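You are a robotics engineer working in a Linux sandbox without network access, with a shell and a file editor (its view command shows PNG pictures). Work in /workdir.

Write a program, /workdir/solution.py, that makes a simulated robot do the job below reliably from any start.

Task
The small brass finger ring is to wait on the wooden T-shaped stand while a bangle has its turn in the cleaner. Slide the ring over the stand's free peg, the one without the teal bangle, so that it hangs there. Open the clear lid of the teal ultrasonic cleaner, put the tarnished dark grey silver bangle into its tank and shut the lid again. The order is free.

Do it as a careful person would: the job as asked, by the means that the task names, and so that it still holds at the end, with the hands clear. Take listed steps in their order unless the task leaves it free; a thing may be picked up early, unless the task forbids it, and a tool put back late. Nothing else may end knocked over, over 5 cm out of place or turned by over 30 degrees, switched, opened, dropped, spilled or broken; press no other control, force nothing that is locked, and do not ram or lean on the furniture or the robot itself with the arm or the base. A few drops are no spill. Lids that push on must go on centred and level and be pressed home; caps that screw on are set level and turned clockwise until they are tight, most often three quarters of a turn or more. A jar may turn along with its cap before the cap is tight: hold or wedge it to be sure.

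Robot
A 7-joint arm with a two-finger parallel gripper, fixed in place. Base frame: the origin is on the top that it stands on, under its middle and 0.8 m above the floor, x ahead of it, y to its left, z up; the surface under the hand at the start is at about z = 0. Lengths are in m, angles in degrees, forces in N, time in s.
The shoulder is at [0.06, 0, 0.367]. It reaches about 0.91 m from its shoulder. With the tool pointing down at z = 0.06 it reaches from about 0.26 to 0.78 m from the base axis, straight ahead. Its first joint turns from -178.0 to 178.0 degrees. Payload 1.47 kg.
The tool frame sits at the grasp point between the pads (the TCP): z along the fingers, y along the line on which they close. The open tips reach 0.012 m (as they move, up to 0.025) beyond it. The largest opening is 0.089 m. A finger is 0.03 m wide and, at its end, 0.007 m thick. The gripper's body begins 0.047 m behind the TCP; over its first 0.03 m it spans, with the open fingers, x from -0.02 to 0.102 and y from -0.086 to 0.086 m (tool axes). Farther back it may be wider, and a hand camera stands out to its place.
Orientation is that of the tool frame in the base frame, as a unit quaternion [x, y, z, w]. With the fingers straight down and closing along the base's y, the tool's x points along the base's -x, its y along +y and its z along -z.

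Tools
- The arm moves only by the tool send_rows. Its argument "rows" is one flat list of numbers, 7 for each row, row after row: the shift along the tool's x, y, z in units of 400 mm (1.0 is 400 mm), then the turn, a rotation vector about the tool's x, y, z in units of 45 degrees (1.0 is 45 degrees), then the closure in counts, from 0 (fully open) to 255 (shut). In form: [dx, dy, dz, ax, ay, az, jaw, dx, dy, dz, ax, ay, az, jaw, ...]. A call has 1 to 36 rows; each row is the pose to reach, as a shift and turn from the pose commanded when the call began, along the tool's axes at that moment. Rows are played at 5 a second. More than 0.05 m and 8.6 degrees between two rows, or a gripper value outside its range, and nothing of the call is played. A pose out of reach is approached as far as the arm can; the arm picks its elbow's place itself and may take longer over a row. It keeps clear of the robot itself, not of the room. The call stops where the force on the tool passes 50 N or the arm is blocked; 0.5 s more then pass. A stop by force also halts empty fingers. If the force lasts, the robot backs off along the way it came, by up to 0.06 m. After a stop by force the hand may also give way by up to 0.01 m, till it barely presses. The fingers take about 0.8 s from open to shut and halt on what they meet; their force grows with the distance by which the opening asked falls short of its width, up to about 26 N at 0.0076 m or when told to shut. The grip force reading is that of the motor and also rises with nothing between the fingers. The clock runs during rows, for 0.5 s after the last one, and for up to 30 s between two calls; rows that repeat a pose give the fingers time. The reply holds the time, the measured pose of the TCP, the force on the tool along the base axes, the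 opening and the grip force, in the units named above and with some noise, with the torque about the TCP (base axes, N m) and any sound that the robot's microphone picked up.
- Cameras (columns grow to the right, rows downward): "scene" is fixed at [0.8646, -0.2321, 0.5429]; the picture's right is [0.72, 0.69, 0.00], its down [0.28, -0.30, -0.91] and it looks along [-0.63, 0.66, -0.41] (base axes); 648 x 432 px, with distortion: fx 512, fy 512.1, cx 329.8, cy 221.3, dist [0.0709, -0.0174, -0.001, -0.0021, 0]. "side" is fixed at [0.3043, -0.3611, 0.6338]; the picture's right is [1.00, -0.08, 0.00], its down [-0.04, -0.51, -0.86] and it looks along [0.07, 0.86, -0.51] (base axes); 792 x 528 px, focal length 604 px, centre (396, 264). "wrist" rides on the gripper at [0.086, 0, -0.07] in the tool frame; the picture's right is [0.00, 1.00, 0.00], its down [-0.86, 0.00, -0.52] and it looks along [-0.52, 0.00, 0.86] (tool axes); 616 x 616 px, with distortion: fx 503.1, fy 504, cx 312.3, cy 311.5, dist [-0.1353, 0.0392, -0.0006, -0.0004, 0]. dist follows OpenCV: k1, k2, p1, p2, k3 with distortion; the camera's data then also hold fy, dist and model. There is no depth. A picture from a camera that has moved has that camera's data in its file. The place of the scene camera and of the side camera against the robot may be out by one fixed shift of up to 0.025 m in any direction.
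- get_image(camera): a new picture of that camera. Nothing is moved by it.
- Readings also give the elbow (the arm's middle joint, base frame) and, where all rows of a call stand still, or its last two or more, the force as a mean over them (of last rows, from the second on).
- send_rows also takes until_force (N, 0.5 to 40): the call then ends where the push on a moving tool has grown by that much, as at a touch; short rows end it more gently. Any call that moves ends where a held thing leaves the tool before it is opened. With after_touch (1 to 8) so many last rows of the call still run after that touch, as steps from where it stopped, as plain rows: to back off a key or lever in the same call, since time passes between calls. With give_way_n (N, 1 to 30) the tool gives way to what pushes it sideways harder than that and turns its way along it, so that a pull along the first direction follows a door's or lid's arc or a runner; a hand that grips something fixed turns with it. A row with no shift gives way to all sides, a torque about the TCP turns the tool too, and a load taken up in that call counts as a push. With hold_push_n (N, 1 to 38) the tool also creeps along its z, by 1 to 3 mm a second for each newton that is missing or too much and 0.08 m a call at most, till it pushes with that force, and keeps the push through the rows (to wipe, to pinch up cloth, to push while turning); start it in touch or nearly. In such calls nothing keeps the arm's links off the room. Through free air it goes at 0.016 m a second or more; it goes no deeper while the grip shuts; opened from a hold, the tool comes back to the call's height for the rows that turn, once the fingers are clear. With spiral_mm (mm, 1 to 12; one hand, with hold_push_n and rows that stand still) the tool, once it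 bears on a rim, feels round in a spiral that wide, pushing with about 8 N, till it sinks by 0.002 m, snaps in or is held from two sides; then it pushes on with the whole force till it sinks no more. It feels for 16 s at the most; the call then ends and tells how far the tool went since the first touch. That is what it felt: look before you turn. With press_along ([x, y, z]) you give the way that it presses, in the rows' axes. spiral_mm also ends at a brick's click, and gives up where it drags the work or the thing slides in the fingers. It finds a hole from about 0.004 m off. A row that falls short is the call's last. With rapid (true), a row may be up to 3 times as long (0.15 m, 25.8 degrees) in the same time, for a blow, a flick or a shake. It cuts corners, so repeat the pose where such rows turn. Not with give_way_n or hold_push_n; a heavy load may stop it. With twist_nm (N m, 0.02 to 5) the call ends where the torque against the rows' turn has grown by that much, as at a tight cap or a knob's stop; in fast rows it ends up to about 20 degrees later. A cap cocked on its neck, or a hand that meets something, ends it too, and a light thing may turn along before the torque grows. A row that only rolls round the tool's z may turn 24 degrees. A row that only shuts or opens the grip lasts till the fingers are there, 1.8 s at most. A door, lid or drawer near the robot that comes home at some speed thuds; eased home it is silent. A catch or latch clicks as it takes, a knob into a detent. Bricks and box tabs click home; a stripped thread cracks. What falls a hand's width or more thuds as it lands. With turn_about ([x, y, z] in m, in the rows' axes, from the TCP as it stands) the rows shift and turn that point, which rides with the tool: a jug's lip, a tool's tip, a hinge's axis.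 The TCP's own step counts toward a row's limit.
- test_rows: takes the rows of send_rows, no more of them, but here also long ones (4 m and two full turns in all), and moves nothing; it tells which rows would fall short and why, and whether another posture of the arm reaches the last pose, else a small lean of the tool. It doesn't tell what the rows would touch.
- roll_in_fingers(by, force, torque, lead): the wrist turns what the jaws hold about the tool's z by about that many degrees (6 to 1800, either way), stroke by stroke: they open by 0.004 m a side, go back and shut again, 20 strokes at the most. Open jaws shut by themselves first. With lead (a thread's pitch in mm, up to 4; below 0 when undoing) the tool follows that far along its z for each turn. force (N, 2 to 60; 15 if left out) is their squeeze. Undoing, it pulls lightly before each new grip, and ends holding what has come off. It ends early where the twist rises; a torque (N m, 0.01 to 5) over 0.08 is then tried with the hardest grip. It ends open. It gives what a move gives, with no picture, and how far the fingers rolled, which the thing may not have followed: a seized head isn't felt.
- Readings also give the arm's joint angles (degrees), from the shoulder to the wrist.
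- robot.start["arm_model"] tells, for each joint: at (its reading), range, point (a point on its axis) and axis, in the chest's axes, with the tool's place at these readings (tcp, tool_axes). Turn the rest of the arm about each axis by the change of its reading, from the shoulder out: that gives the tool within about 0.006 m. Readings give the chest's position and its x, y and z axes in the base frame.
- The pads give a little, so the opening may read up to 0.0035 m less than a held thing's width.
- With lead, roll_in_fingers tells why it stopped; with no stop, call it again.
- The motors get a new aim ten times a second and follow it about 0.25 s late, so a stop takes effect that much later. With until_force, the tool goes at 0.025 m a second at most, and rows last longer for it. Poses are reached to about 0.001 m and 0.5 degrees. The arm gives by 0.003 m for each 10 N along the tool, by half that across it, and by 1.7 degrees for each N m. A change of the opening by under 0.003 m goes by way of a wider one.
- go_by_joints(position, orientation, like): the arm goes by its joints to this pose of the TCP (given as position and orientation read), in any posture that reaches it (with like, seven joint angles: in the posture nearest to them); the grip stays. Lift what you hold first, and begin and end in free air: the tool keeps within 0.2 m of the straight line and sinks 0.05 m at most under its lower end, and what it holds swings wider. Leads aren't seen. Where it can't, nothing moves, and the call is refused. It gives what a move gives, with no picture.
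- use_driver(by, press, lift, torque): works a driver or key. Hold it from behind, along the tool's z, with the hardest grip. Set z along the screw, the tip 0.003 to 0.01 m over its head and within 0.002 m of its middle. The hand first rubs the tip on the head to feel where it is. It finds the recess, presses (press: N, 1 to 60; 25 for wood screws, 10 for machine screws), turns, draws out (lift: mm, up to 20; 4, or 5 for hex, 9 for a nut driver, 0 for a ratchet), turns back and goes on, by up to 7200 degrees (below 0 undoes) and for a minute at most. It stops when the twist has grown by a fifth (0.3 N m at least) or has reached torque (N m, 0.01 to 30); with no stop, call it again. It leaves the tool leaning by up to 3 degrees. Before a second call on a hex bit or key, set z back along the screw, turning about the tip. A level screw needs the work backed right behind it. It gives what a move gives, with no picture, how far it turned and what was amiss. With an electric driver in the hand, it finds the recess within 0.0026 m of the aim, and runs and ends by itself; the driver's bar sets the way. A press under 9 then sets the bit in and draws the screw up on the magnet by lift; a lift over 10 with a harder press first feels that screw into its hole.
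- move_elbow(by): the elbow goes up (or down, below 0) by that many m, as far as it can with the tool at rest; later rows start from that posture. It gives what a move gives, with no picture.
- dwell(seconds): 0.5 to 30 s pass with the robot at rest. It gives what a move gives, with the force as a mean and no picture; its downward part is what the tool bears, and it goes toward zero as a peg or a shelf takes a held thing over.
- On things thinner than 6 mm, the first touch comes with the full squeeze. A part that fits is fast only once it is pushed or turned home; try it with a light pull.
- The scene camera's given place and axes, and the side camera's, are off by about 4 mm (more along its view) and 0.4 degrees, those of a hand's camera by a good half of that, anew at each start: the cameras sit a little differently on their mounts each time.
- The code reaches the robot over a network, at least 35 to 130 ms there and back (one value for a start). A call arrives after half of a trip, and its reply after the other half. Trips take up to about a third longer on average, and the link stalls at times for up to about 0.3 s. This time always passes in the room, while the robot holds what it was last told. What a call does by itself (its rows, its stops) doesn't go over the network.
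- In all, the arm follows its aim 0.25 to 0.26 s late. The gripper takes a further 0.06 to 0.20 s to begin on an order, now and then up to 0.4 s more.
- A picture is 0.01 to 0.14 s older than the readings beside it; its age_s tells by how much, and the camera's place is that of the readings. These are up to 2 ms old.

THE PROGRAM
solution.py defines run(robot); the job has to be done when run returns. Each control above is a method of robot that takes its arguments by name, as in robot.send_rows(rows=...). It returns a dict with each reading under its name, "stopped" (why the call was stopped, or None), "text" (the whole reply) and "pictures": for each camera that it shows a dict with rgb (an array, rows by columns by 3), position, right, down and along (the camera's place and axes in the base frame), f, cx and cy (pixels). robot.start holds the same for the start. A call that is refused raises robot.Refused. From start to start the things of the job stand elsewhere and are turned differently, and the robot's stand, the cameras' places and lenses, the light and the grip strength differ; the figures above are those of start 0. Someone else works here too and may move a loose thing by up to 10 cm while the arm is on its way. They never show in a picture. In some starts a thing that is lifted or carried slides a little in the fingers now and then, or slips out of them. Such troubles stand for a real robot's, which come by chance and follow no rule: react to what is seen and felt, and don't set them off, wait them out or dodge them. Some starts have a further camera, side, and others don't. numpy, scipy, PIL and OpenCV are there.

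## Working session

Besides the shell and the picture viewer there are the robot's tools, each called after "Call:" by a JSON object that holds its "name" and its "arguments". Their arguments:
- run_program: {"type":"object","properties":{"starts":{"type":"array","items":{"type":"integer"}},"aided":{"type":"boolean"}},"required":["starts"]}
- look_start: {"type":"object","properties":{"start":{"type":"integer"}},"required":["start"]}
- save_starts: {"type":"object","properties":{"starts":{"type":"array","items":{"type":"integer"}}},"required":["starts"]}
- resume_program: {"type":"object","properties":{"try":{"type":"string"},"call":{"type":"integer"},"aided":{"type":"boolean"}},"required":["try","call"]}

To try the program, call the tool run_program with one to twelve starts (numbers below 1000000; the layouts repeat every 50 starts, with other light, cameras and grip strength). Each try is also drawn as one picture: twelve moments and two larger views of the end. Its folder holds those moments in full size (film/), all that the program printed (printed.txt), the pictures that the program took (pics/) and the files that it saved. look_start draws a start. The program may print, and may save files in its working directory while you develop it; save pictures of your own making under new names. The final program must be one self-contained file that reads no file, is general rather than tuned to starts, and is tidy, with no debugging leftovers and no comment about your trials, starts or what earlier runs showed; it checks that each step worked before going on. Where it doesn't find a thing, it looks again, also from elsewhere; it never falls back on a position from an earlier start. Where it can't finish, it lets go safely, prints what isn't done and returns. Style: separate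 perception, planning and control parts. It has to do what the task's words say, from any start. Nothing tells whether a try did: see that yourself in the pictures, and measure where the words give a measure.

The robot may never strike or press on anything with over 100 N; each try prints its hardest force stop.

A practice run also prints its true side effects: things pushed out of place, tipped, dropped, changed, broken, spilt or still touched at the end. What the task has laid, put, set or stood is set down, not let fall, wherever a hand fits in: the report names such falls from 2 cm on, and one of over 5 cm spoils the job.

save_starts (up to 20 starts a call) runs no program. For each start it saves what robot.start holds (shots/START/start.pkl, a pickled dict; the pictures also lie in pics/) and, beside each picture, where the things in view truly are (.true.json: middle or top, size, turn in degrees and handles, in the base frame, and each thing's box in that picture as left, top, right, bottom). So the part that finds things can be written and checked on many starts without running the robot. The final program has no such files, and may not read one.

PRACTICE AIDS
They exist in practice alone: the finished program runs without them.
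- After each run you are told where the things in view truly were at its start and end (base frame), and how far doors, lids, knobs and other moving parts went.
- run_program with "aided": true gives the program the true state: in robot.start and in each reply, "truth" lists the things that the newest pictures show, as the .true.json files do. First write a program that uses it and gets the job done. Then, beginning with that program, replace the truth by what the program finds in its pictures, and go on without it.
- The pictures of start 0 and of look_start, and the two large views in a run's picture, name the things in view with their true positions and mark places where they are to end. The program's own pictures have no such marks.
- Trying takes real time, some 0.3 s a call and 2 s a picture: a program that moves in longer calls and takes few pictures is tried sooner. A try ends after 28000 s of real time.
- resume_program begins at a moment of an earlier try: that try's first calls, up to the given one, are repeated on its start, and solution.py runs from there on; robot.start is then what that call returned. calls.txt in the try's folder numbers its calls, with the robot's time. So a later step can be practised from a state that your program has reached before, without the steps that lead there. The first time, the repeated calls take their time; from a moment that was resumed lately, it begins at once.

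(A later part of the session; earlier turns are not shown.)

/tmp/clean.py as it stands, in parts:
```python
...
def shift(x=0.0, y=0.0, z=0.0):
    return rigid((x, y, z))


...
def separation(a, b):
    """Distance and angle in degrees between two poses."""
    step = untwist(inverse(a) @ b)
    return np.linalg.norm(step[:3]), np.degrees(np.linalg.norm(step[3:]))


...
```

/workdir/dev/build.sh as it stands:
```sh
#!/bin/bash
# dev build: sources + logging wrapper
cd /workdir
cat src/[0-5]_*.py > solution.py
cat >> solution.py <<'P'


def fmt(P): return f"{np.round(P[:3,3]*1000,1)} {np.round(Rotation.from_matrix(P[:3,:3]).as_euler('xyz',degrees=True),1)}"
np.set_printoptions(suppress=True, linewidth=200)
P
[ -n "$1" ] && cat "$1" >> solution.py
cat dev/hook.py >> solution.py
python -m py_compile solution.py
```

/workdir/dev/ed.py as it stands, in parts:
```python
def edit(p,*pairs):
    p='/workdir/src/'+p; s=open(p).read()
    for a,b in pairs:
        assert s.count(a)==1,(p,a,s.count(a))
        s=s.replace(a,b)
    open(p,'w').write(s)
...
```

```bash
cd /workdir; cat src/2_perception.py
```

```text
# ---------------------------------------------------------------------------- perception

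def camera_pose(picture):
    axes = np.c_[picture['right'], picture['down'], picture['along']]
    return rigid(picture['position'], Rotation.from_matrix(axes).as_matrix())


def sample(image, pixels):
    pixels = pixels.astype(np.float32)
    return cv2.remap(image, pixels[..., 0], pixels[..., 1], cv2.INTER_LINEAR, borderMode=cv2.BORDER_REPLICATE)


def disc(size):
    return cv2.getStructuringElement(cv2.MORPH_ELLIPSE, (size, size))


def ramp(values, low, high):
    return np.clip((values - low) / (high - low), 0, 1)


class View:
    """A white-balanced picture of the hand camera, with the poses of camera and tool."""

    def __init__(self, picture, tool, mount, gap):
        self.tool, self.pose, self.gap = tool, tool @ mount, gap
        self.focal = np.array([picture['f'], picture.get('fy', picture['f'])])
        self.centre = np.array([picture['cx'], picture['cy']])
        self.distortion = picture.get('dist', np.zeros(5))
        self.rgb = picture['rgb']
        pale = self.rgb[::4, ::4].reshape(-1, 3) + 1.0
        pale = pale[pale.max(1) <= max(250, np.percentile(pale.max(1), 50))]
        pale = pale[pale.min(1) >= np.percentile(pale.min(1), 65)]
        self.white = np.median(pale, 0).astype(np.float32)
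        self.clear = self._beside_hand()
        self.tones = {}

    def _beside_hand(self):
        mask = np.zeros(self.rgb.shape[:2], np.uint8)
        mask[4:-4, 4:-4] = 1
        for box in hand_boxes(self.gap)[:8]:
            pixels = self.project(apply(self.tool, lattice(box, 0.02)))
            cv2.fillConvexPoly(mask, cv2.convexHull(np.clip(pixels, -3000, 3000).astype(np.int32)), 0)
        return cv2.erode(mask, disc(7))

    def project(self, points):
        x, y = np.moveaxis(pinhole(apply(inverse(self.pose), points)), -1, 0)
        k1, k2, p1, p2, k3 = self.distortion
        square = np.minimum(x * x + y * y, 1.5)
        gain = 1 + square * (k1 + square * (k2 + square * k3))
        return np.stack([x * gain + 2 * p1 * x * y + p2 * (square + 2 * x * x),
                         y * gain + 2 * p2 * x * y + p1 * (square + 2 * y * y)], -1) * self.focal + self.centre

    def shows(self, pixels, mask=1):
        """Which pixels lie in the picture, beside the hand and in a mask."""
        columns, rows = np.moveaxis(np.clip(pixels, 0, np.array(self.clear.shape[::-1]) - 1).astype(int), -1, 0)
        return (self.clear * mask)[rows, columns] > 0

    def tone(self, name):
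        """The picture in one tone, on a scale where the table's brightness is about 1."""
        if name not in self.tones:
            self.tones[name] = self._in_tone(name)
        return self.tones[name]

    def _in_tone(self, name):
        red, green, blue = cv2.split(cv2.GaussianBlur(self.rgb / self.white, (0, 0), 0.8))
        light = (red + green + blue) / 3
        total = 3 * light + 0.15
        return {
            'light': lambda: light,
            'dark': lambda: -light,
            'any': lambda: np.log(np.dstack([red, green, blue]) + 0.05),
            'shade': lambda: np.log(light + 0.05),
            'tint': lambda: 10 * (red - blue) / total,
            'warm': lambda: red - blue,
            'red': lambda: red - (green + blue) / 2,
            'yellowness': lambda: (green - blue) / total,
            'ruddiness': lambda: (red - green) / total,
            'colour': lambda: (np.max([red, green, blue], 0) - np.min([red, green, blue], 0)) / total,
            'teal': lambda: ramp((np.minimum(green, blue) - red) / total, 0.015, 0.045),
            'wood': lambda: ramp((red - blue) / total, 0.06, 0.13) * ramp(red, 0.4, 0.6),
        }[name]()

    def bare(self):
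        """Where the picture shows nothing but table: smooth, colourless and not dark."""
        light = self.tone('light')
        rough = cv2.morphologyEx(np.log(light + 0.1), cv2.MORPH_GRADIENT, disc(5)) > 0.25
        return (~rough & (self.tone('colour') < 0.045) & (light > 0.2)).astype(np.uint8)

    def read(self, tone, points):
        """The tone at a 2D array of points in space, and which of them are in sight."""
        pixels = self.project(points)
        return sample(self.tone(tone), pixels), self.shows(pixels)


def find_edges(view, shape, pose, reach, contrast, tone):
    """Pairs a shape's outline with the nearby edges in a picture.

    Gives the outline's points, their edges' pixels and normals, and the outline's number of
    points in sight.
    """
    points, beyond = shape.outline(inverse(pose) @ view.pose)
    pixels = view.project(apply(pose, points))
    normals = unit(view.project(apply(pose, beyond)) - pixels)
    seen = view.shows(pixels)
    points, pixels, normals = points[seen], pixels[seen], normals[seen]
    if not seen.any():
        return points, pixels, normals, 0
    steps = np.arange(-reach - 1, reach + 1.1, 0.5)
    profile = sample(view.tone(tone or shape.tone), pixels[:, None] + normals[:, None] * steps[:, None])
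    fall = profile[:, :-2] - profile[:, 2:]
    if tone == 'any':
        fall = abs(fall).mean(-1)
    peak, height = fall.argmax(1), fall.max(1)
    weight = np.maximum(fall - 0.5 * height[:, None], 0) * (abs(np.arange(fall.shape[1]) - peak[:, None]) <= 4)
    offset = weight @ steps[1:-1] / (weight.sum(1) + 1e-9)
    found = (height > contrast) & (peak > 0) & (peak < fall.shape[1] - 1)
    return points[found], (pixels + normals * offset[:, None])[found], normals[found], len(points)


Fit = collections.namedtuple('Fit', 'pose support count')


def fit_pose(views, shapes, guess, slack, reaches=(10, 6, 4, 3), contrast=0.015, tone=None):
    """Moves shapes from a guessed pose onto their edges in the views.

    slack holds the likely errors of the guess along and about its axes, in mm and degrees.
    The fit's support is the share of the count of outline points in sight that lie on edges.
    """
    scale = np.r_[np.array(slack[:3]) / 1000, np.radians(slack[3:])]
    state = np.zeros(6)
    for reach in reaches:
        pairs = [(view, *find_edges(view, shape, guess @ twist(state * scale), reach, contrast, tone))
                 for view in views for shape in shapes]

        def misses(trial):
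            pose = guess @ twist(trial * scale)
            return np.concatenate([((view.project(apply(pose, points)) - pixels) * normals).sum(1)
                                   for view, points, pixels, normals, _ in pairs])

        slope = (np.array([misses(state + 0.01 * axis) for axis in np.eye(6)]) - misses(state)).T / 0.01
        for _ in range(6):
            miss = misses(state)
            weighted = slope.T * 0.2 / (1 + (miss / max(0.8, reach / 4)) ** 2)
            state = state - np.linalg.solve(weighted @ slope + np.eye(6), weighted @ miss + state)
    count = sum(pair[-1] for pair in pairs)
    return Fit(guess @ twist(state * scale), np.sum(abs(misses(state)) < 1.5) / max(count, 1), count)


def best(fits):
    return max(fits, key=lambda fit: fit.support)


def calibrate_mount(view, mount):
    """The camera's place on the hand, corrected by where the open fingers show, and the fit's support."""
    view = copy.copy(view)
    view.pose, view.clear = np.eye(4), np.zeros_like(view.clear)
    view.clear[4:int(0.95 * len(view.clear)), 4:-4] = 1
    shape = fingers(view.gap)
    seen_from_camera = Solid(shape.tone, *[apply(inverse(mount), part) for part in shape.parts])
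    fit = fit_pose([view], [seen_from_camera], np.eye(4), (3, 3, 3, 0.15, 0.15, 0.15), (30, 15, 6, 3, 3))
    return mount @ inverse(fit.pose), fit.support


def plane_grid(plane, half, cell):
    """A square array of points in the xy plane of a pose."""
    ticks = np.arange(-half, half + cell / 2, cell)
    x, y = np.meshgrid(ticks, ticks)
    return apply(plane, np.stack([x, y, 0 * x], -1)).astype(np.float32)


def match_pattern(views, pattern, cell=0.004, size=320):
    """The upright pose at which a pattern fits the views best, and its score.

    A pattern has layers, each with a tone, a height and weighted groups of points.
    """
    centre = np.mean([view.pose[:2, 3] for view in views], 0)
    spectra = []
    for tone, height, _ in pattern:
        grid = plane_grid(shift(*centre, height), cell * (size - 1) / 2, cell)
        values, seen = map(np.array, zip(*[view.read(tone, grid) for view in views]))
        spectra.append(np.fft.rfft2((values * seen).sum(0) / np.maximum(seen.sum(0), 1)))
    match = None, -np.inf
    for yaw in range(0, 360, 5):
        product = 0
        for spectrum, (_, _, groups) in zip(spectra, pattern):
            kernel = np.zeros((size, size), np.float32)
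            for points, weight in groups:
                columns, rows = -np.round(apply(turn('z', yaw), points)[:, :2] / cell).astype(int).T
                np.add.at(kernel, (rows, columns), weight / len(points))
            product = product + spectrum * np.fft.rfft2(kernel)
        score = np.fft.irfft2(product)
        if score.max() > match[1]:
            match = shift(*grid.reshape(-1, 3)[score.argmax(), :2]) @ turn('z', yaw), score.max()
    return match


def refit_cleaner(views, guess):
    return fit_pose(views, CLEANER + [TAB], guess, (5, 5, 0.3, 0.01, 0.01, 4))


def find_cleaner(views):
    """The cleaner's pose, wherever it stands in the views, or None."""
    guess, score = match_pattern(views, CLEANER_PATTERN)
    fit = best(refit_cleaner(views, guess @ turn('z', yaw)) for yaw in (0, 180))
    print('cleaner', round(score, 2), round(fit.support, 2), fit.count)  # DEV
    return fit.pose if score > 0.5 and fit.support > 0.55 else None


def refit_stand(views, guess):
    return best(fit_pose(views, [look], guess, (6, 6, 2, 1, 1, 4), (14, 10, 6, 4, 3)) for look in STAND_LOOKS)


def find_stand(views):
    """The stand's pose, wherever it stands in the views, or None."""
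    guess, score = match_pattern(views, STAND_PATTERN)
    fit = refit_stand(views, guess)
    print('stand', round(score, 2), round(fit.support, 2), fit.count)  # DEV
    return fit.pose if score > 0.5 and fit.support > 0.55 else None


def loops(view, hoop, plane, half, tones=('shade', 'tint'), stretches=(np.eye(3),), cell=0.001):
    """The strongest thin loops that show in a plane, each as its strength and its points.

    A loop is the hoop's circle under one of the stretches.
    """
    def moved(image, offset):
        return np.roll(image, -np.round(offset[1::-1] / cell).astype(int), (0, 1))

    grid, spokes = plane_grid(plane, half, cell), circle(16)
    outlines = [spokes @ stretch * hoop.radius for stretch in stretches]
    strength, choice = np.zeros(grid.shape[:2], np.float32), np.zeros(grid.shape[:2], int)
    for tone in tones:
        image, seen = view.read(tone, grid)
        thin = cv2.morphologyEx(image, cv2.MORPH_CLOSE, disc(9)) - cv2.morphologyEx(image, cv2.MORPH_OPEN, disc(9))
        thin = cv2.GaussianBlur(thin * seen, (0, 0), 1.0)
        ridges = [thin - np.maximum(moved(thin, 0.007 * spoke), moved(thin, -0.007 * spoke)) for spoke in spokes]
        for index, outline in enumerate(outlines):
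            along = np.dstack([moved(ridge, offset) for ridge, offset in zip(ridges, outline)])
            score = np.sort(along)[..., 3:8].mean(-1)
            choice[score > strength] = index
            strength = np.maximum(strength, score)
    peaks = (strength > 0.1) & (strength == cv2.dilate(strength, disc(15)))
    found = [(score, centre + outlines[index] @ plane[:3, :3].T)
             for score, centre, index in zip(strength[peaks], grid[peaks], choice[peaks])]
    return sorted(found, key=lambda loop: -loop[0])[:8]


def colour_mismatch(view, hoop, pose):
    """How far the colour at a pose is from the hoop's; below 1 is a match."""
    core = apply(pose, circle(96) * hoop.radius)[None]
    (yellow, seen), (ruddy, _) = view.read('yellowness', core), view.read('ruddiness', core)
    colour = np.array([yellow[seen].mean(), ruddy[seen].mean()]) if seen.any() else np.ones(2)
    view.last_colour = colour  # DEV
    return np.linalg.norm((colour - hoop.colour) / hoop.colour_slack)


def find_hoops(view, hoop, plane, half):
    """Poses of what looks like the hoop lying in a plane, the best colour match first."""
    found = []
    for _, points in loops(view, hoop, plane, half):
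        strength = _  # DEV
        guess = rigid(points.mean(0), plane[:3, :3])
        reach = round(0.003 * view.focal[0] / separation(view.pose, guess)[0])
        fit = fit_pose([view], [hoop], guess, (3, 3, 0.1, 0.1, 0.1, 0.01), (reach, reach // 2 + 1, 3), 0.04)
        mismatch = colour_mismatch(view, hoop, fit.pose)
        if mismatch < 1.1 or hoop is BANGLE or strength > 0.25: print('   ', hoop.name, np.round(fit.pose[:3, 3], 4), 'strength %.2f support %.2f' % (strength, fit.support), fit.count, view.last_colour.round(3), 'mismatch %.2f' % mismatch)  # DEV
        if fit.support > 0.45 and mismatch < 1:
            found.append((mismatch, fit.pose))
    return [pose for _, pose in sorted(found, key=lambda entry: entry[0])]


def hoops_on_table(view, hoop, centre, half):
    return find_hoops(view, hoop, shift(centre[0], centre[1], hoop.wire), half)


def hoops_lying(view, hoop, centre, world):
    """Poses of what looks like the hoop near a point: on the table, the tank's floor or rim, or the stand's foot."""
    found = [pose for pose in hoops_on_table(view, hoop, centre, 0.2) if world.distance(pose[:3, 3]) > 0]
    for frame, height, half in ((world.cleaner, TANK_FLOOR, [0.066, 0.043]), (world.cleaner, RIM, [0.087, 0.063]),
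                                (world.stand, FOOT, [0.074, 0.042])):
        if np.linalg.norm(frame[:2, 3] - centre[:2]) < 0.2:
            found += [pose for pose in find_hoops(view, hoop, frame @ shift(z=height + hoop.wire), 0.11)
                      if (abs(inverse(frame) @ pose)[:2, 3] < half).all()]
    return sorted(found, key=lambda pose: colour_mismatch(view, hoop, pose))


def ellipse_stretches(hoop):
    """The stretches of a hoop's circle that raising and tilting it can bring about."""
    step = 0.003 / hoop.radius
    stretches = []
    for scale, squash in itertools.product(np.arange(1, 1.55, 0.8 * step), np.arange(0, 0.7, step)):
        count = int(1 + 2.5 * squash / step)
        stretches += [scale * (np.eye(3) - squash * np.outer(axis, axis)) for axis in circle(2 * count)[:count]]
    return stretches


def hoops_in_space(views, hoop, centre):
    """Rough poses of hoops that may lie raised or tilted, from the ellipses that they make in two views."""
    eyes = np.array([view.pose[:3, 3] for view in views])
    table, stretches = shift(centre[0], centre[1]), ellipse_stretches(hoop)
    for pair in itertools.product(*[loops(view, hoop, table, 0.15, ['tint'], stretches) for view in views]):
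        rays = np.array([points.mean(0) for _, points in pair]) - eyes
        lengths = np.linalg.lstsq(rays.T * [1, -1], eyes[1] - eyes[0], rcond=None)[0]
        nearest = eyes + rays * lengths[:, None]
        if np.linalg.norm(nearest[0] - nearest[1]) < 0.004:
            yield shift(*nearest.mean(0))
            for view, (_, points) in zip(views, pair):
                flat = pinhole(apply(inverse(view.pose), points))
                tilts = cv2.solvePnPGeneric(circle(16) * hoop.radius, flat, np.eye(3), None, flags=cv2.SOLVEPNP_IPPE)[1]
                for tilt in tilts:
                    yield rigid(nearest.mean(0), view.pose[:3, :3] @ cv2.Rodrigues(np.nan_to_num(tilt))[0])


def place_of(views, hoop, centre, world):
    """The hoop's pose, with its axis upwards, from two views, or None."""
    first, second = [hoops_lying(view, hoop, centre, world) for view in views]
    for one, other in itertools.product(first, second):
        if separation(one, other)[0] < 0.0035:
            return one
    fits = [fit_pose(views, [hoop], guess, (3, 3, 3, 10, 10, 0.01), (6, 4, 3, 3), 0.04)
            for guess in hoops_in_space(views, hoop, centre)]
    for pose, support, count in sorted(fits, key=lambda fit: -fit.support):
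        if support > 0.4: print('    loose', hoop.name, fmt(pose), 'support %.2f' % support, count, 'mismatch %.2f' % colour_mismatch(views[0], hoop, pose))  # DEV
        if support > 0.55 and count > 120 and -0.003 < pose[2, 3] < 0.12 and colour_mismatch(views[0], hoop, pose) < 1:
            if np.ptp(apply(pose, circle(16) * hoop.radius)[:, 2]) < 0.0035:
                pose = shift(*pose[:3, 3])
            sunk = hoop.wire - apply(pose, circle(16) * hoop.radius)[:, 2].min()
            return shift(z=max(0, sunk)) @ (pose if pose[2, 2] > 0 else pose @ DOWN)
    return next(iter(second + first), None)


def place_again(view, hoop, place):
    """The hoop's place refined by a close view; it stays as it was where the view is unclear or grazing."""
    seen = [pose for pose in find_hoops(view, hoop, place, 0.07) if separation(pose, place)[0] < 0.01]
    if not seen and view.shows(view.project(apply(place, circle(32) * hoop.radius)), view.bare).mean() > 0.5:
        raise Trouble(f'the {hoop.name} is no longer where it was seen')
    grazing = unit(view.pose[:3, 3] - place[:3, 3]) @ place[:3, 2] < 0.5
    return place if grazing or not seen else seen[0]


def held_pose(view, hoop, expected):
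    """The pose of a held hoop in the tool frame, or None."""
    guess = view.tool @ expected
    fits = [fit_pose([view], [hoop], guess @ shift(x), (3, 0.5, 3, 8, 8, 0.01), (8, 6, 4, 3, 3), 0.04, 'any')
            for x in np.arange(-0.012, 0.0121, 0.003)]
    fit = max(fits, key=lambda fit: fit.support - 15 * separation(fit.pose, guess)[0])
    print('    held', hoop.name, fmt(inverse(view.tool) @ fit.pose), 'support %.2f' % fit.support, fit.count, 'gap', view.gap)  # DEV
    return inverse(view.tool) @ fit.pose if fit.support > 0.4 else None


def lid_is_shut(view, cleaner):
    """Whether the lid's white tab shows where it lies when the lid is shut."""
    fit = fit_pose([view], [TAB], cleaner, (1, 1, 1, 0.01, 0.01, 0.1), (5, 3), contrast=0.06)
    strip = lattice([-0.026, 0.026, -0.074, -0.061, 0.097, 0.097], 0.001)
    light = view.read('light', apply(fit.pose, strip)[None])[0][0]
    contrast = np.percentile(light[abs(strip[:, 0]) < 0.016], 5) / np.median(light[abs(strip[:, 0]) > 0.021])
    print('    tab', fmt(inverse(cleaner) @ fit.pose), 'support %.2f' % fit.support, fit.count, 'contrast %.2f' % contrast)  # DEV
    return fit.support > 0.4 and contrast > 1.15 and separation(fit.pose, cleaner)[0] < 0.0025


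def bangle_in_tank(view, cleaner):
    """The top, in the cleaner's frame, of a bangle that lies in the tank or leans on its front wall, or None."""
    floor, radius = shift(z=TANK_FLOOR + BANGLE.wire), BANGLE.radius
    for strength, points in loops(view, BANGLE, cleaner @ floor, 0.08):
        points = apply(inverse(cleaner), points)
        print('    tank', round(float(strength), 2), (1000 * points.mean(0)).round())  # DEV
        if strength > 0.15 and np.linalg.norm(points.mean(0)[:2]) < 0.045:
            return points[0] + [0, 0, BANGLE.wire]
    guesses = [floor @ shift(x, 2 * radius * np.cos(np.radians(tilt)) - 0.049) @ turn('x', -tilt) @ shift(y=-radius)
               for x, tilt in itertools.product(np.arange(-0.032, 0.033, 0.008), range(15, 90, 7))]
    fit = best(fit_pose([view], [BANGLE], cleaner @ guess, (3, 3, 2, 6, 6, 0.01), (8, 5, 3), 0.04) for guess in guesses)
    points = apply(inverse(cleaner) @ fit.pose, circle(48) * radius)
    print('    leaning', fmt(inverse(cleaner) @ fit.pose), 'support %.2f' % fit.support, fit.count)  # DEV
    return points[points[:, 2].argmax()] + [0, 0, BANGLE.wire] if fit.support > 0.55 else None


def ring_on_peg(view, stand, peg):
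    """Whether the ring shows hanging somewhere along a peg."""
    height = PEG[0, 2] + 0.003 + RING.wire - RING.radius
    guesses = [stand @ shift(peg, y, height) @ turn('x', 90) for y in np.arange(PEG[1, 1], PEG[0, 1], 0.003)]
    fit = best(fit_pose([view], [RING], guess, (1, 0.5, 2, 8, 15, 0.01), (4, 3), 0.04, 'any') for guess in guesses)
    print('    hanging', fmt(inverse(stand) @ fit.pose), 'support %.2f' % fit.support, fit.count)  # DEV
    return fit.support > 0.48


def free_peg(view, stand):
    """The x, in the stand's frame, of the peg without the teal bangle."""
    def teal_hoop(x):
        centres = lattice([x - 0.004, x + 0.004, -0.028, 0.012, 0.183, 0.191], 0.002)[:, None]
        spokes = circle(32)[:, [0, 2, 1]]
        on, off = [np.multiply(*view.read('teal', apply(stand, centres + spokes * radius)))
                   for radius in (BANGLE.radius, BANGLE.radius - 0.01)]
        return (on - off).mean(1).max()

    left, right = teal_hoop(-PEG_X), teal_hoop(PEG_X)
    print('    teal %.2f %.2f' % (left, right))  # DEV
    if abs(left - right) < 0.2:
        raise Trouble('cannot tell which peg is free')
    return -PEG_X if left < right else PEG_X


class FreeSpace:
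    """Space is known to be empty where some view shows bare table, or the hoop at its place, behind it."""

    def __init__(self, views, hoop=None, place=None):
        self.views, self.bare = views, []
        for view in views:
            bare = view.bare.copy()
            if hoop is not None:
                own = view.project(apply(place, circle(32) * (hoop.width / 2 + 0.004)))
                cv2.fillConvexPoly(bare, own.astype(np.int32), 1)
            self.bare.append(cv2.erode(bare, disc(9)))

    def doubts(self, points):
        """Which of the points may be taken by something that stands on the table."""
        doubtful = np.ones(points.shape[:-1], bool)
        for share, (view, bare) in itertools.product((1, 0.6, 0.3), zip(self.views, self.bare)):
            doubtful[doubtful] = ~view.shows(view.project(points[doubtful] * [1, 1, share]), bare)
        return doubtful
```

View /workdir/runs/041_start51/film.png

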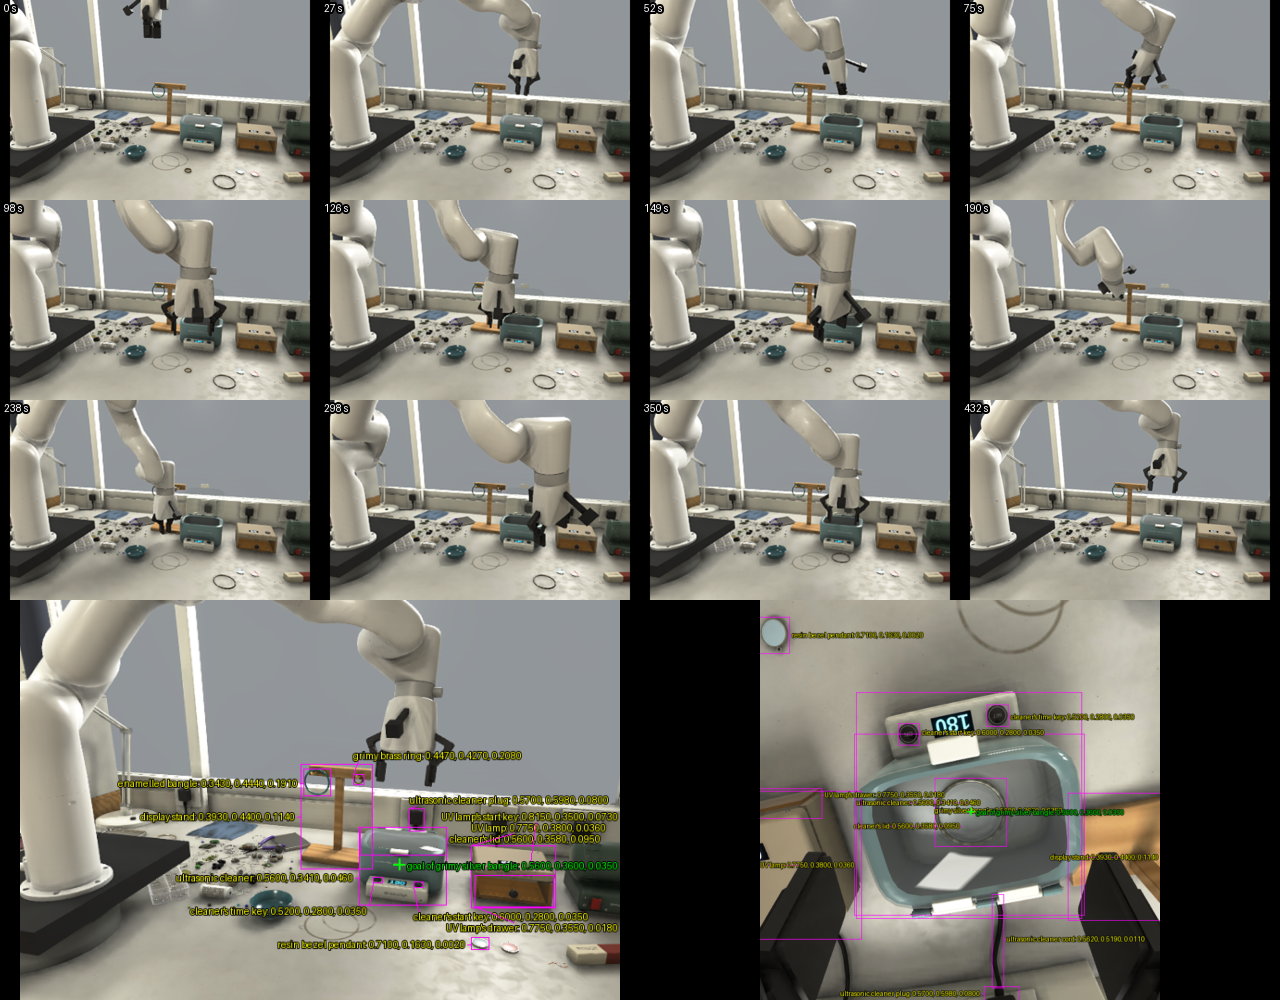

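```bash
cd /workdir; cat dev/x_drop.py; dev/build.sh dev/x_drop.py
```

```text
_POS = eval(open('/workdir/dev/startpos.txt').read())
_SCN = eval(open('/workdir/dev/scn.txt').read())
def run(robot):
    n = min(_POS, key=lambda k: np.linalg.norm(np.subtract(_POS[k], robot.start['position'])))
    where, x, y, z = _SCN[n]
    job = Job(robot); job.get_bearings(); job.open_lid(); job.look_at_stand()
    arm, w = job.arm, job.world
    job.take_ring_deeply()
    hold = inverse(job.held[1].hold)
    if where == 'stand':
        arm.move(at_stand(w.stand, w.free_peg, -0.085, 0.228) @ hold); arm.mark()
        arm.feel(at_stand(w.stand, x / 1000, y / 1000, z / 1000) @ hold, force=3)
    else:
        arm.move(at_height(arm.aim, 0.024, 0.115)); 
        arm.move(at_cleaner(w.cleaner, x / 1000, y / 1000, 0.13) @ hold)
    arm.grip(0.032)
    print('let go at', fmt(inverse(w.cleaner) @ arm.pose))
    job.guarded(job.check_hold)
    print('result', job.achieve(job.hang_ring, job.ring_hangs, 3))
```

Call:
{"name": "run_program", "arguments": {"starts": [8,11,13,14]}}

```text
start 8: the program ran to its end; ended at 480 s after 215 calls; force stops 0; side effects: none; picture: runs/042_start8/film.png
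truly, at the start (base frame, m): grimy brass ring middle [0.439, 0.167, 0.002], turned 11.0 degrees; right peg of the stand top [0.397, 0.43, 0.215], turned 0.0 degrees; cleaner's lid middle [0.51, 0.358, 0.095], turned to -0.0 degrees (shut 0.0, open 100.0); grimy silver bangle middle [0.589, 0.096, 0.002], turned 92.0 degrees; cleaner's tank top [0.51, 0.36, 0.035], turned 0.0 degrees; enamelled bangle middle [0.293, 0.444, 0.191], turned 0.0 degrees; abalone shell middle [0.104, 0.457, 0.008], turned 0.0 degrees; engraved barrel bead middle [0.114, 0.356, 0.006], turned -65.0 degrees; spiral bead earring middle [0.149, 0.392, 0.006], turned 0.0 degrees; wire hoop middle [0.072, 0.412, 0.004], turned 62.0 degrees; brooch needle middle [0.12, 0.383, 0.002], turned to -0.0 degrees (shut 0.0, open 120.0); wire hoop middle [0.073, 0.413, 0.003], turned 80.0 degrees; brooch needle middle [0.13, 0.408, 0.002], turned to -0.0 degrees (shut 0.0, open 120.0); spiral bead middle [0.161, 0.394, 0.006], turned -3.0 degrees; wire hoop middle [0.072, 0.411, 0.002], turned 65.0 degrees; pliers handle middle [0.166, 0.447, 0.01], turned to -0.0 degrees (shut 0.0, open 26.0)
truly, at the end (base frame, m): grimy brass ring middle [0.37, 0.429, 0.019], turned 11.0 degrees; right peg of the stand top [0.397, 0.431, 0.215], turned 0.0 degrees; cleaner's lid middle [0.51, 0.432, 0.161], turned to 97.4 degrees (shut 0.0, open 100.0); grimy silver bangle middle [0.589, 0.096, 0.002], turned 92.0 degrees; cleaner's tank top [0.51, 0.36, 0.035], turned 0.0 degrees; enamelled bangle middle [0.293, 0.444, 0.19], turned 0.0 degrees; display stand middle [0.343, 0.441, 0.114], turned 0.0 degrees; cleaner's time key middle [0.47, 0.28, 0.035], slid to -0.0 (shut 0.0, open 0.002); small glass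 bead middle [0.266, 0.332, 0.002], turned -21.0 degrees; small glass bead middle [0.256, 0.353, 0.002], turned -83.0 degrees; jump ring middle [0.245, 0.33, 0.0], turned 137.0 degrees; ultrasonic cleaner middle [0.51, 0.341, 0.046], turned 0.0 degrees; small wooden bead middle [0.245, 0.392, 0.002], turned -152.0 degrees; beaded ball middle [0.204, 0.26, 0.011], turned 32.0 degrees; ear wire middle [0.209, 0.326, 0.001], turned 0.0 degrees; earring hook middle [0.206, 0.307, 0.002], turned to -0.0 degrees (shut -100.0, open 100.0)
truly, parts that move: cleaner's lid turns from 0 (shut) to 100 (open) degrees: -0 at the start, -0 to 97.4 on the way, 97.4 at the end; brooch needle turns from 0 (shut) to 120 (open) degrees: -0 at the start, -0 to -0 on the way, -0 at the end; brooch needle turns from 0 (shut) to 120 (open) degrees: -0 at the start, -0 to -0 on the way, -0 at the end; pliers handle turns from 0 (shut) to 26 (open) degrees: -0 at the start, -0 to -0 on the way, -0 at the end; cleaner's time key slides from 0 (shut) to 2 (open) mm: -0 at the start, -0 to -0 on the way, -0 at the end; cleaner's start key slides from 0 (shut) to 2 (open) mm: -0 at the start, -0 to -0 on the way, -0 at the end; earring hook turns from -100 (shut) to 100 (open) degrees: -0 at the start, -0 to -0 on the way, -0 at the end; UV lamp's start key slides from 0 (shut) to 2 (open) mm: -0 at the start, -0 to -0 on the way, -0 at the end
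let go at [-158.3   42.9  106.2] [176.   70.3 -93.7]
check_hold: the ring slipped out of the fingers
hang_ring: the ring lies where the hand cannot get at it
hang_ring: the ring lies where the hand cannot get at it
hang_ring: the ring lies where the hand cannot get at it
result False

start 11: the program ran to its end; ended at 283 s after 156 calls; force stops 0; side effects: none; picture: runs/042_start11/film.png
truly, at the start (base frame, m): grimy brass ring middle [0.604, 0.231, 0.002], turned -176.0 degrees; right peg of the stand top [0.497, 0.43, 0.215], turned 0.0 degrees; cleaner's lid middle [0.61, 0.358, 0.095], turned to -0.0 degrees (shut 0.0, open 100.0); grimy silver bangle middle [0.452, 0.26, 0.002], turned 110.0 degrees; enamelled bangle middle [0.393, 0.444, 0.191], turned 0.0 degrees
truly, at the end (base frame, m): grimy brass ring middle [0.498, 0.432, 0.208], turned 177.0 degrees; right peg of the stand top [0.498, 0.43, 0.215], turned 0.0 degrees; cleaner's lid middle [0.61, 0.433, 0.161], turned to 98.4 degrees (shut 0.0, open 100.0); grimy silver bangle middle [0.452, 0.26, 0.002], turned 110.0 degrees; enamelled bangle middle [0.393, 0.444, 0.191], turned 0.0 degrees; display stand middle [0.443, 0.44, 0.114], turned 0.0 degrees; cleaner's time key middle [0.57, 0.28, 0.035], slid to -0.0 (shut 0.0, open 0.002); small glass bead middle [0.366, 0.332, 0.002], turned -21.0 degrees; small glass bead middle [0.356, 0.353, 0.002], turned -83.0 degrees; ear wire middle [0.345, 0.304, 0.001], turned -127.0 degrees; jump ring middle [0.345, 0.33, 0.0], turned 137.0 degrees; ultrasonic cleaner middle [0.61, 0.341, 0.046], turned 0.0 degrees; small wooden bead middle [0.345, 0.392, 0.002], turned -152.0 degrees; beaded ball middle [0.304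, 0.26, 0.011], turned 32.0 degrees; ear wire middle [0.309, 0.326, 0.001], turned 0.0 degrees; earring hook middle [0.306, 0.307, 0.002], turned to -0.0 degrees (shut -100.0, open 100.0)
truly, parts that move: cleaner's lid turns from 0 (shut) to 100 (open) degrees: -0 at the start, -0 to 98.4 on the way, 98.4 at the end; pliers handle turns from 0 (shut) to 26 (open) degrees: -0 at the start, -0 to -0 on the way, -0 at the end; threaded glass bead turns from -152 (shut) to 168 (open) degrees: -0 at the start, -0 to -0 on the way, -0 at the end; earring hook turns from -100 (shut) to 100 (open) degrees: -0 at the start, -0 to -0 on the way, -0 at the end; cleaner's time key slides from 0 (shut) to 2 (open) mm: -0 at the start, -0 to -0 on the way, -0 at the end; cleaner's start key slides from 0 (shut) to 2 (open) mm: -0 at the start, -0 to -0 on the way, -0 at the end; UV lamp's start key slides from 0 (shut) to 2 (open) mm: -0 at the start, -0 to -0 on the way, -0 at the end; UV lamp's drawer slides from 0 (shut) to 85 (open) mm: 0 at the start, 0 to 0 on the way, 0 at the end
let go at [-112.3    1.1  226.1] [175.6  70.1 -94.2]
check_hold: the ring slipped out of the fingers
result True

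start 13: the program ran to its end; ended at 1078 s after 493 calls; force stops 0; side effects: none; picture: runs/042_start13/film.png
truly, at the start (base frame, m): grimy brass ring middle [0.578, 0.102, 0.002], turned -11.0 degrees; right peg of the stand top [0.397, 0.43, 0.215], turned 0.0 degrees; cleaner's lid middle [0.51, 0.358, 0.095], turned to -0.0 degrees (shut 0.0, open 100.0); grimy silver bangle middle [0.498, 0.145, 0.002], turned -174.0 degrees; cleaner's tank top [0.51, 0.36, 0.035], turned 0.0 degrees; enamelled bangle middle [0.293, 0.444, 0.191], turned 0.0 degrees; cleaner's time key middle [0.47, 0.28, 0.035], slid to -0.0 (shut 0.0, open 0.002); display stand middle [0.343, 0.44, 0.114], turned 0.0 degrees; ultrasonic cleaner middle [0.51, 0.341, 0.046], turned 0.0 degrees; cleaner's start key middle [0.55, 0.28, 0.035], slid to -0.0 (shut 0.0, open 0.002)
truly, at the end (base frame, m): grimy brass ring middle [0.396, 0.429, 0.208], turned 1.0 degrees; right peg of the stand top [0.395, 0.434, 0.215], turned 1.0 degrees; cleaner's lid middle [0.51, 0.432, 0.161], turned to 97.6 degrees (shut 0.0, open 100.0); grimy silver bangle middle [0.498, 0.145, 0.002], turned -174.0 degrees; enamelled bangle middle [0.291, 0.446, 0.19], turned 2.0 degrees; display stand middle [0.341, 0.443, 0.114], turned 1.0 degrees; cleaner's time key middle [0.47, 0.28, 0.035], slid to -0.0 (shut 0.0, open 0.002); small glass bead middle [0.266, 0.332, 0.002], turned -21.0 degrees; small glass bead middle [0.256, 0.353, 0.002], turned -83.0 degrees; ear wire middle [0.245, 0.304, 0.001], turned -127.0 degrees; jump ring middle [0.245, 0.33, 0.0], turned 137.0 degrees; ultrasonic cleaner middle [0.51, 0.341, 0.046], turned 0.0 degrees; small wooden bead middle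 [0.245, 0.392, 0.002], turned -152.0 degrees; beaded ball middle [0.204, 0.26, 0.011], turned 32.0 degrees; ear wire middle [0.209, 0.326, 0.001], turned 0.0 degrees; earring hook middle [0.206, 0.307, 0.002], turned to -0.0 degrees (shut -100.0, open 100.0)
truly, parts that move: cleaner's lid turns from 0 (shut) to 100 (open) degrees: -0 at the start, -0 to 97.6 on the way, 97.6 at the end; cleaner's time key slides from 0 (shut) to 2 (open) mm: -0 at the start, -0 to -0 on the way, -0 at the end; cleaner's start key slides from 0 (shut) to 2 (open) mm: -0 at the start, -0 to -0 on the way, -0 at the end; earring hook turns from -100 (shut) to 100 (open) degrees: -0 at the start, -0 to -0 on the way, -0 at the end; UV lamp's start key slides from 0 (shut) to 2 (open) mm: -0 at the start, -0 to -0 on the way, -0 at the end; UV lamp's drawer slides from 0 (shut) to 85 (open) mm: 0 at the start, 0 to 0 on the way, 0 at the end; polisher's switch turns from -10 (shut) to 10 (open) degrees: -10 at the start, -10 to -10 on the way, -10 at the end; pliers handle turns from 0 (shut) to 26 (open) degrees: -0 at the start, -0 to -0 on the way, -0 at the end
let go at [-173.1   44.   106.5] [176.4  69.9 -93.6]
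check_hold: the ring slipped out of the fingers
hang_ring: the ring lies where the hand cannot get at it
result True

start 14: the program ran to its end; ended at 307 s after 147 calls; force stops 0; side effects: none; picture: runs/042_start14/film.png
truly, at the start (base frame, m): grimy brass ring middle [0.537, 0.02, 0.002], turned 158.0 degrees; right peg of the stand top [0.497, 0.43, 0.215], turned 0.0 degrees; cleaner's lid middle [0.61, 0.358, 0.095], turned to -0.0 degrees (shut 0.0, open 100.0); grimy silver bangle middle [0.603, -0.032, 0.002], turned -154.0 degrees; cleaner's tank top [0.61, 0.36, 0.035], turned 0.0 degrees; enamelled bangle middle [0.393, 0.444, 0.191], turned 0.0 degrees; engraved barrel bead middle [0.186, 0.339, 0.005], turned 99.0 degrees; zigzag tube bead middle [0.181, 0.316, 0.005], turned 60.0 degrees; zigzag tube bead middle [0.183, 0.325, 0.004], turned 71.0 degrees; engraved barrel bead middle [0.214, 0.356, 0.006], turned -65.0 degrees; zigzag tube bead middle [0.195, 0.313, 0.005], turned 80.0 degrees; zigzag tube bead middle [0.195, 0.322, 0.004], turned -173.0 degrees; zigzag tube bead middle [0.186, 0.308, 0.004], turned 105.0 degrees; twisted glass bead middle [0.148, 0.299, 0.005], turned 162.0 degrees; striped glass pendant middle [0.139, 0.322, 0.004], turned 8.0 degrees; large crystal bead middle [0.12, 0.33, 0.005], turned 140.0 degrees
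truly, at the end (base frame, m): grimy brass ring middle [0.471, 0.428, 0.019], turned -164.0 degrees; right peg of the stand top [0.497, 0.43, 0.215], turned 0.0 degrees; cleaner's lid middle [0.61, 0.433, 0.161], turned to 97.8 degrees (shut 0.0, open 100.0); grimy silver bangle middle [0.603, -0.032, 0.002], turned -154.0 degrees; enamelled bangle middle [0.393, 0.444, 0.191], turned 0.0 degrees; display stand middle [0.443, 0.44, 0.114], turned 0.0 degrees; cleaner's time key middle [0.57, 0.28, 0.035], slid to -0.0 (shut 0.0, open 0.002); small glass bead middle [0.366, 0.332, 0.002], turned -21.0 degrees; small glass bead middle [0.356, 0.353, 0.002], turned -83.0 degrees; ear wire middle [0.345, 0.304, 0.001], turned -127.0 degrees; jump ring middle [0.345, 0.33, 0.0], turned 137.0 degrees; ultrasonic cleaner middle [0.61, 0.341, 0.046], turned 0.0 degrees; small wooden bead middle [0.345, 0.392, 0.002], turned -152.0 degrees; beaded ball middle [0.304, 0.26, 0.011], turned 32.0 degrees; ear wire middle [0.309, 0.326, 0.001], turned 0.0 degrees; earring hook middle [0.306, 0.307, 0.002], turned to -0.0 degrees (shut -100.0, open 100.0)
truly, parts that move: cleaner's lid turns from 0 (shut) to 100 (open) degrees: -0 at the start, -0 to 97.8 on the way, 97.8 at the end; threaded glass bead turns from -152 (shut) to 168 (open) degrees: -0 at the start, -0 to -0 on the way, -0 at the end; threaded crystal bead turns from -205 (shut) to 115 (open) degrees: -0 at the start, -0 to -0 on the way, -0 at the end; earring hook turns from -100 (shut) to 100 (open) degrees: -0 at the start, -0 to -0 on the way, -0 at the end; cleaner's time key slides from 0 (shut) to 2 (open) mm: -0 at the start, -0 to -0 on the way, -0 at the end; cleaner's start key slides from 0 (shut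) to 2 (open) mm: -0 at the start, -0 to -0 on the way, -0 at the end; UV lamp's start key slides from 0 (shut) to 2 (open) mm: -0 at the start, -0 to -0 on the way, -0 at the end; UV lamp's drawer slides from 0 (shut) to 85 (open) mm: 0 at the start, 0 to 0 on the way, 0 at the end
let go at [-141.4   41.3  113.9] [174.3  70.2 -95. ]
check_hold: the ring slipped out of the fingers
hang_ring: the ring lies where the hand cannot get at it
hang_ring: the ring lies where the hand cannot get at it
hang_ring: the ring lies where the hand cannot get at it
result False
```

```bash
cd /workdir; cat dev/t36.py; grep -v trim runs/042_start14/dev.txt | sed -n '28,75p' | cut -c1-220
```

```text
from lib import *
import io,contextlib,lib
L=load('/workdir/runs/024_start10'); kin=Kinematics(L['start'])
c=shift(float(sys.argv[2]),0.36); w=World(); w.cleaner=c; w.stand=c@shift(-0.17,0.08,0.0017)@turn('y',1.5); w.lid=98; w.free_peg=PEG_X
pl=Planner(kin,w,NOM)
class S:
    def doubts(s,p): return np.zeros(p.shape[:-1],bool)
goal=at_cleaner(c,-0.15,-0.05,0.1)
for x,y,z in eval(sys.argv[1]):
    p=shift(*apply(w.stand,[x/1000,y/1000,z/1000])); t=time.time(); out=[]
    for k in range(7):
        with contextlib.redirect_stdout(io.StringIO()):
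            g=pl.grasp(RING,p,goal,S(),[])
            if g and (g.lean==0 or not pl.is_cramped(p)): out.append('grasp %d'%g.lean); break
            d=pl.drag(RING,p,S())
            if d is None: out.append('X steep %s'%(g and g.lean)); break
        pose,s=d
        yl=apply(inverse(w.stand),p[:3,3])[1]; zz=p[2,3]; p=shift(*s*0.88)@p
        l=apply(inverse(w.stand),p[:3,3])
        if zz>0.014 and l[1]<-0.042: l[1]=-0.048; l[2]=0.009; p=shift(*apply(w.stand,l))
        elif 0.005<zz<0.014: l[1]=-0.066; p=shift(*apply(w.stand,l)); p[2,3]=0.002
        out.append('t%d>%s'%(np.degrees(np.arccos(-pose[2,2])),(1000*apply(inverse(w.stand),p[:3,3])[:2]).round()))
    print((x,y,z),*out,'%.0fs'%(time.time()-t),flush=True)
    gripped 0.0236 10.4 [ 0.8 -0.6 -0.3]
      low 0.035 0 (0.1, 0.9) 10 room 0.007 doubt 0
    rim touch [0.  0.6 0. ] 0.0236 10.2
let go at [-141.4   41.3  113.9] [174.3  70.2 -95. ]
check_hold: the ring slipped out of the fingers
== hang_ring
    travel [447.3 311.  260.9] [-175.1  -70.2   85.7] [  15.   11.    1.  136.   91.   65. -142.] legs 4
  stand [438.9 442.    1.4] [0.2 1.7 0.3] support 0.88 453
    teal 0.99 0.00
    travel [446.4 412.2 273.5] [179.9 -31.   47. ] [ 47.   7.   0. 132.   0.  10.  -0.] legs 3
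    ring [0.4705 0.4289 0.002 ] strength 0.42 support 0.78 96 [0.137 0.079] mismatch 0.23
    ring [0.4705 0.4295 0.0174] strength 0.42 support 0.79 96 [0.134 0.077] mismatch 0.18
    travel [470.9 347.  195.9] [180.    4.  -88.7] [ 40.  21.  -1. 114.   5.  43. 124.] legs 5
    ring [0.4705 0.4289 0.002 ] strength 0.41 support 0.79 96 [0.136 0.079] mismatch 0.22
    ring [0.4705 0.4295 0.0174] strength 0.42 support 0.79 96 [0.134 0.077] mismatch 0.18
    ring [0.4713 0.4384 0.002 ] strength 0.63 support 0.48 96 [0.132 0.067] mismatch 0.15
    ring [0.4713 0.4263 0.0174] strength 0.64 support 0.44 96 [0.116 0.073] mismatch 0.06
    loose ring [470.6 429.5  15.2] [-4.9  3.7 -0.3] support 0.66 192 mismatch 0.18
    reach None cost inf
    reach None cost inf
    reach None cost inf
    reach None cost inf
    reach None cost inf
    reach None cost inf
    reach None cost inf
    reach None cost inf
    reach None cost inf
    reach None cost inf
    reach None cost inf
hang_ring: the ring lies where the hand cannot get at it
    travel [447.4 311.3 260.9] [-175.   -70.1   85.6] [  15.   11.    1.  136.   91.   65. -142.] legs 6
  stand [439.2 441.4   1.2] [0.1 1.6 0.2] support 0.88 459
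    teal 0.98 0.00
    hanging [ 51.8  13.5 207. ] [97.7 -0.2  3.5] support 0.23 96
    travel [447.2 311.  260.9] [-175.2  -70.    85.7] [  15.   11.    1.  136.   91.   65. -142.] legs 1
  stand [439.2 441.6   1. ] [0.1 1.6 0.3] support 0.88 456
    teal 0.98 0.00
    travel [447.7 403.4 288.7] [179.9 -31.   46.3] [ 46.   4.   0. 132.   0.  13.  -0.] legs 4
    ring [0.4704 0.4295 0.002 ] strength 0.39 support 0.80 96 [0.135 0.078] mismatch 0.20
    ring [0.4704 0.4295 0.0171] strength 0.38 support 0.77 96 [0.134 0.078] mismatch 0.19
    travel [470.9 347.  195.6] [180.    4.  -88.6] [ 40.  21.  -1. 114.   5.  43. 124.] legs 5
    ring [0.4704 0.4294 0.002 ] strength 0.40 support 0.78 96 [0.135 0.079] mismatch 0.21
    ring [0.4704 0.4295 0.0171] strength 0.38 support 0.77 96 [0.134 0.078] mismatch 0.19
    ring [0.4711 0.4382 0.002 ] strength 0.63 support 0.43 96 [0.136 0.063] mismatch 0.21
    ring [0.4709 0.4265 0.0171] strength 0.64 support 0.42 96 [0.128 0.072] mismatch 0.10
    loose ring [470.4 429.5  13.4] [4.  0.6 0. ] support 0.61 192 mismatch 0.19
    reach None cost inf
    reach None cost inf
```

```bash
cd /workdir/dev; grep -v trim ../runs/042_start8/dev.txt | grep -E "ring \[|loose|reach|stand \[|hang_ring" | sed -n '8,40p' | cut -c1-200; python t36.py "[(31,-12,17),(27,-12,17)]" 0.61;  python t36.py "[(27,-12,17)]" 0.51
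```

```text
    ring [0.4389 0.1666 0.002 ] strength 1.94 support 0.98 96 [0.146 0.075] mismatch 0.31
    ring [0.439  0.1669 0.002 ] strength 2.01 support 0.96 96 [0.144 0.071] mismatch 0.29
== hang_ring
  stand [340.  442.4   2.2] [0.4 1.4 0.1] support 0.93 468
    ring [0.3537 0.4301 0.002 ] strength 0.42 support 0.77 96 [0.14  0.083] mismatch 0.29
    ring [0.3537 0.4306 0.0188] strength 0.41 support 0.74 96 [0.137 0.079] mismatch 0.23
    ring [0.3537 0.4301 0.002 ] strength 0.42 support 0.76 96 [0.14  0.083] mismatch 0.29
    ring [0.3537 0.4306 0.0188] strength 0.41 support 0.74 96 [0.137 0.079] mismatch 0.23
    ring [0.3511 0.4384 0.002 ] strength 0.54 support 0.61 96 [0.136 0.081] mismatch 0.24
    ring [0.3534 0.4273 0.0188] strength 0.51 support 0.54 96 [0.134 0.077] mismatch 0.19
    reach None cost inf
    reach ('[351.2 423.1  43.9] [ 180.    48.  -101.3]', array([ 0.02 , -0.004,  0.   ])) cost 11.02
    ring [0.3716 0.4268 0.002 ] strength 0.52 support 0.75 96 [0.137 0.083] mismatch 0.26
    ring [0.3717 0.4268 0.0183] strength 0.50 support 0.73 96 [0.136 0.082] mismatch 0.23
    ring [0.3716 0.4267 0.002 ] strength 0.52 support 0.75 96 [0.138 0.084] mismatch 0.27
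    ring [0.3717 0.4268 0.0183] strength 0.50 support 0.73 96 [0.136 0.082] mismatch 0.23
    ring [0.3699 0.435  0.002 ] strength 0.72 support 0.50 96 [0.139 0.084] mismatch 0.28
    ring [0.3714 0.4232 0.0183] strength 0.72 support 0.43 96 [0.14  0.091] mismatch 0.35
    loose ring [371.6 426.8  15.4] [-0.   1.5 -0. ] support 0.65 192 mismatch 0.25
    reach None cost inf
    reach None cost inf
    reach None cost inf
    reach None cost inf
    reach None cost inf
    reach None cost inf
    reach None cost inf
    reach None cost inf
    reach None cost inf
    reach None cost inf
    reach None cost inf
hang_ring: the ring lies where the hand cannot get at it
  stand [340.  442.7   2.2] [0.5 1.5 0.2] support 0.93 469
  stand [340.  442.8   2.4] [0.5 1.5 0.2] support 0.94 467
(31, -12, 17) t41>[ 24. -48.] t34>[ 25. -66.] t41>[ 18. -99.] grasp 0 17s
(27, -12, 17) t37>[ 20. -48.] t34>[ 21. -66.] t41>[ 14. -99.] grasp 0 15s
(27, -12, 17) t37>[ 20. -48.] t34>[ 21. -66.] t36>[ 14. -99.] grasp 0 15s
```

```bash
cd /workdir; python - <<'E'
import sys; sys.path.insert(0,'dev')
from ed import *
edit('src/2_perception.py', ("""                pose = shift(*pose[:3, 3])
            sunk""", """                pose = next((flat for flat in first if separation(flat, pose)[0] < 0.006), shift(*pose[:3, 3]))
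            sunk"""))
E
grep -n "flat for flat" src/2_perception.py; dev/build.sh dev/x_drop.py
```

```text
Traceback (most recent call last):
  File "<stdin>", line 3, in <module>
  File "/workdir/dev/ed.py", line 2, in edit
    p='/workdir/src/'+p; s=open(p).read()
                           ~~~~^^^
FileNotFoundError: [Errno 2] No such file or directory: '/workdir/src/src/2_perception.py'
```

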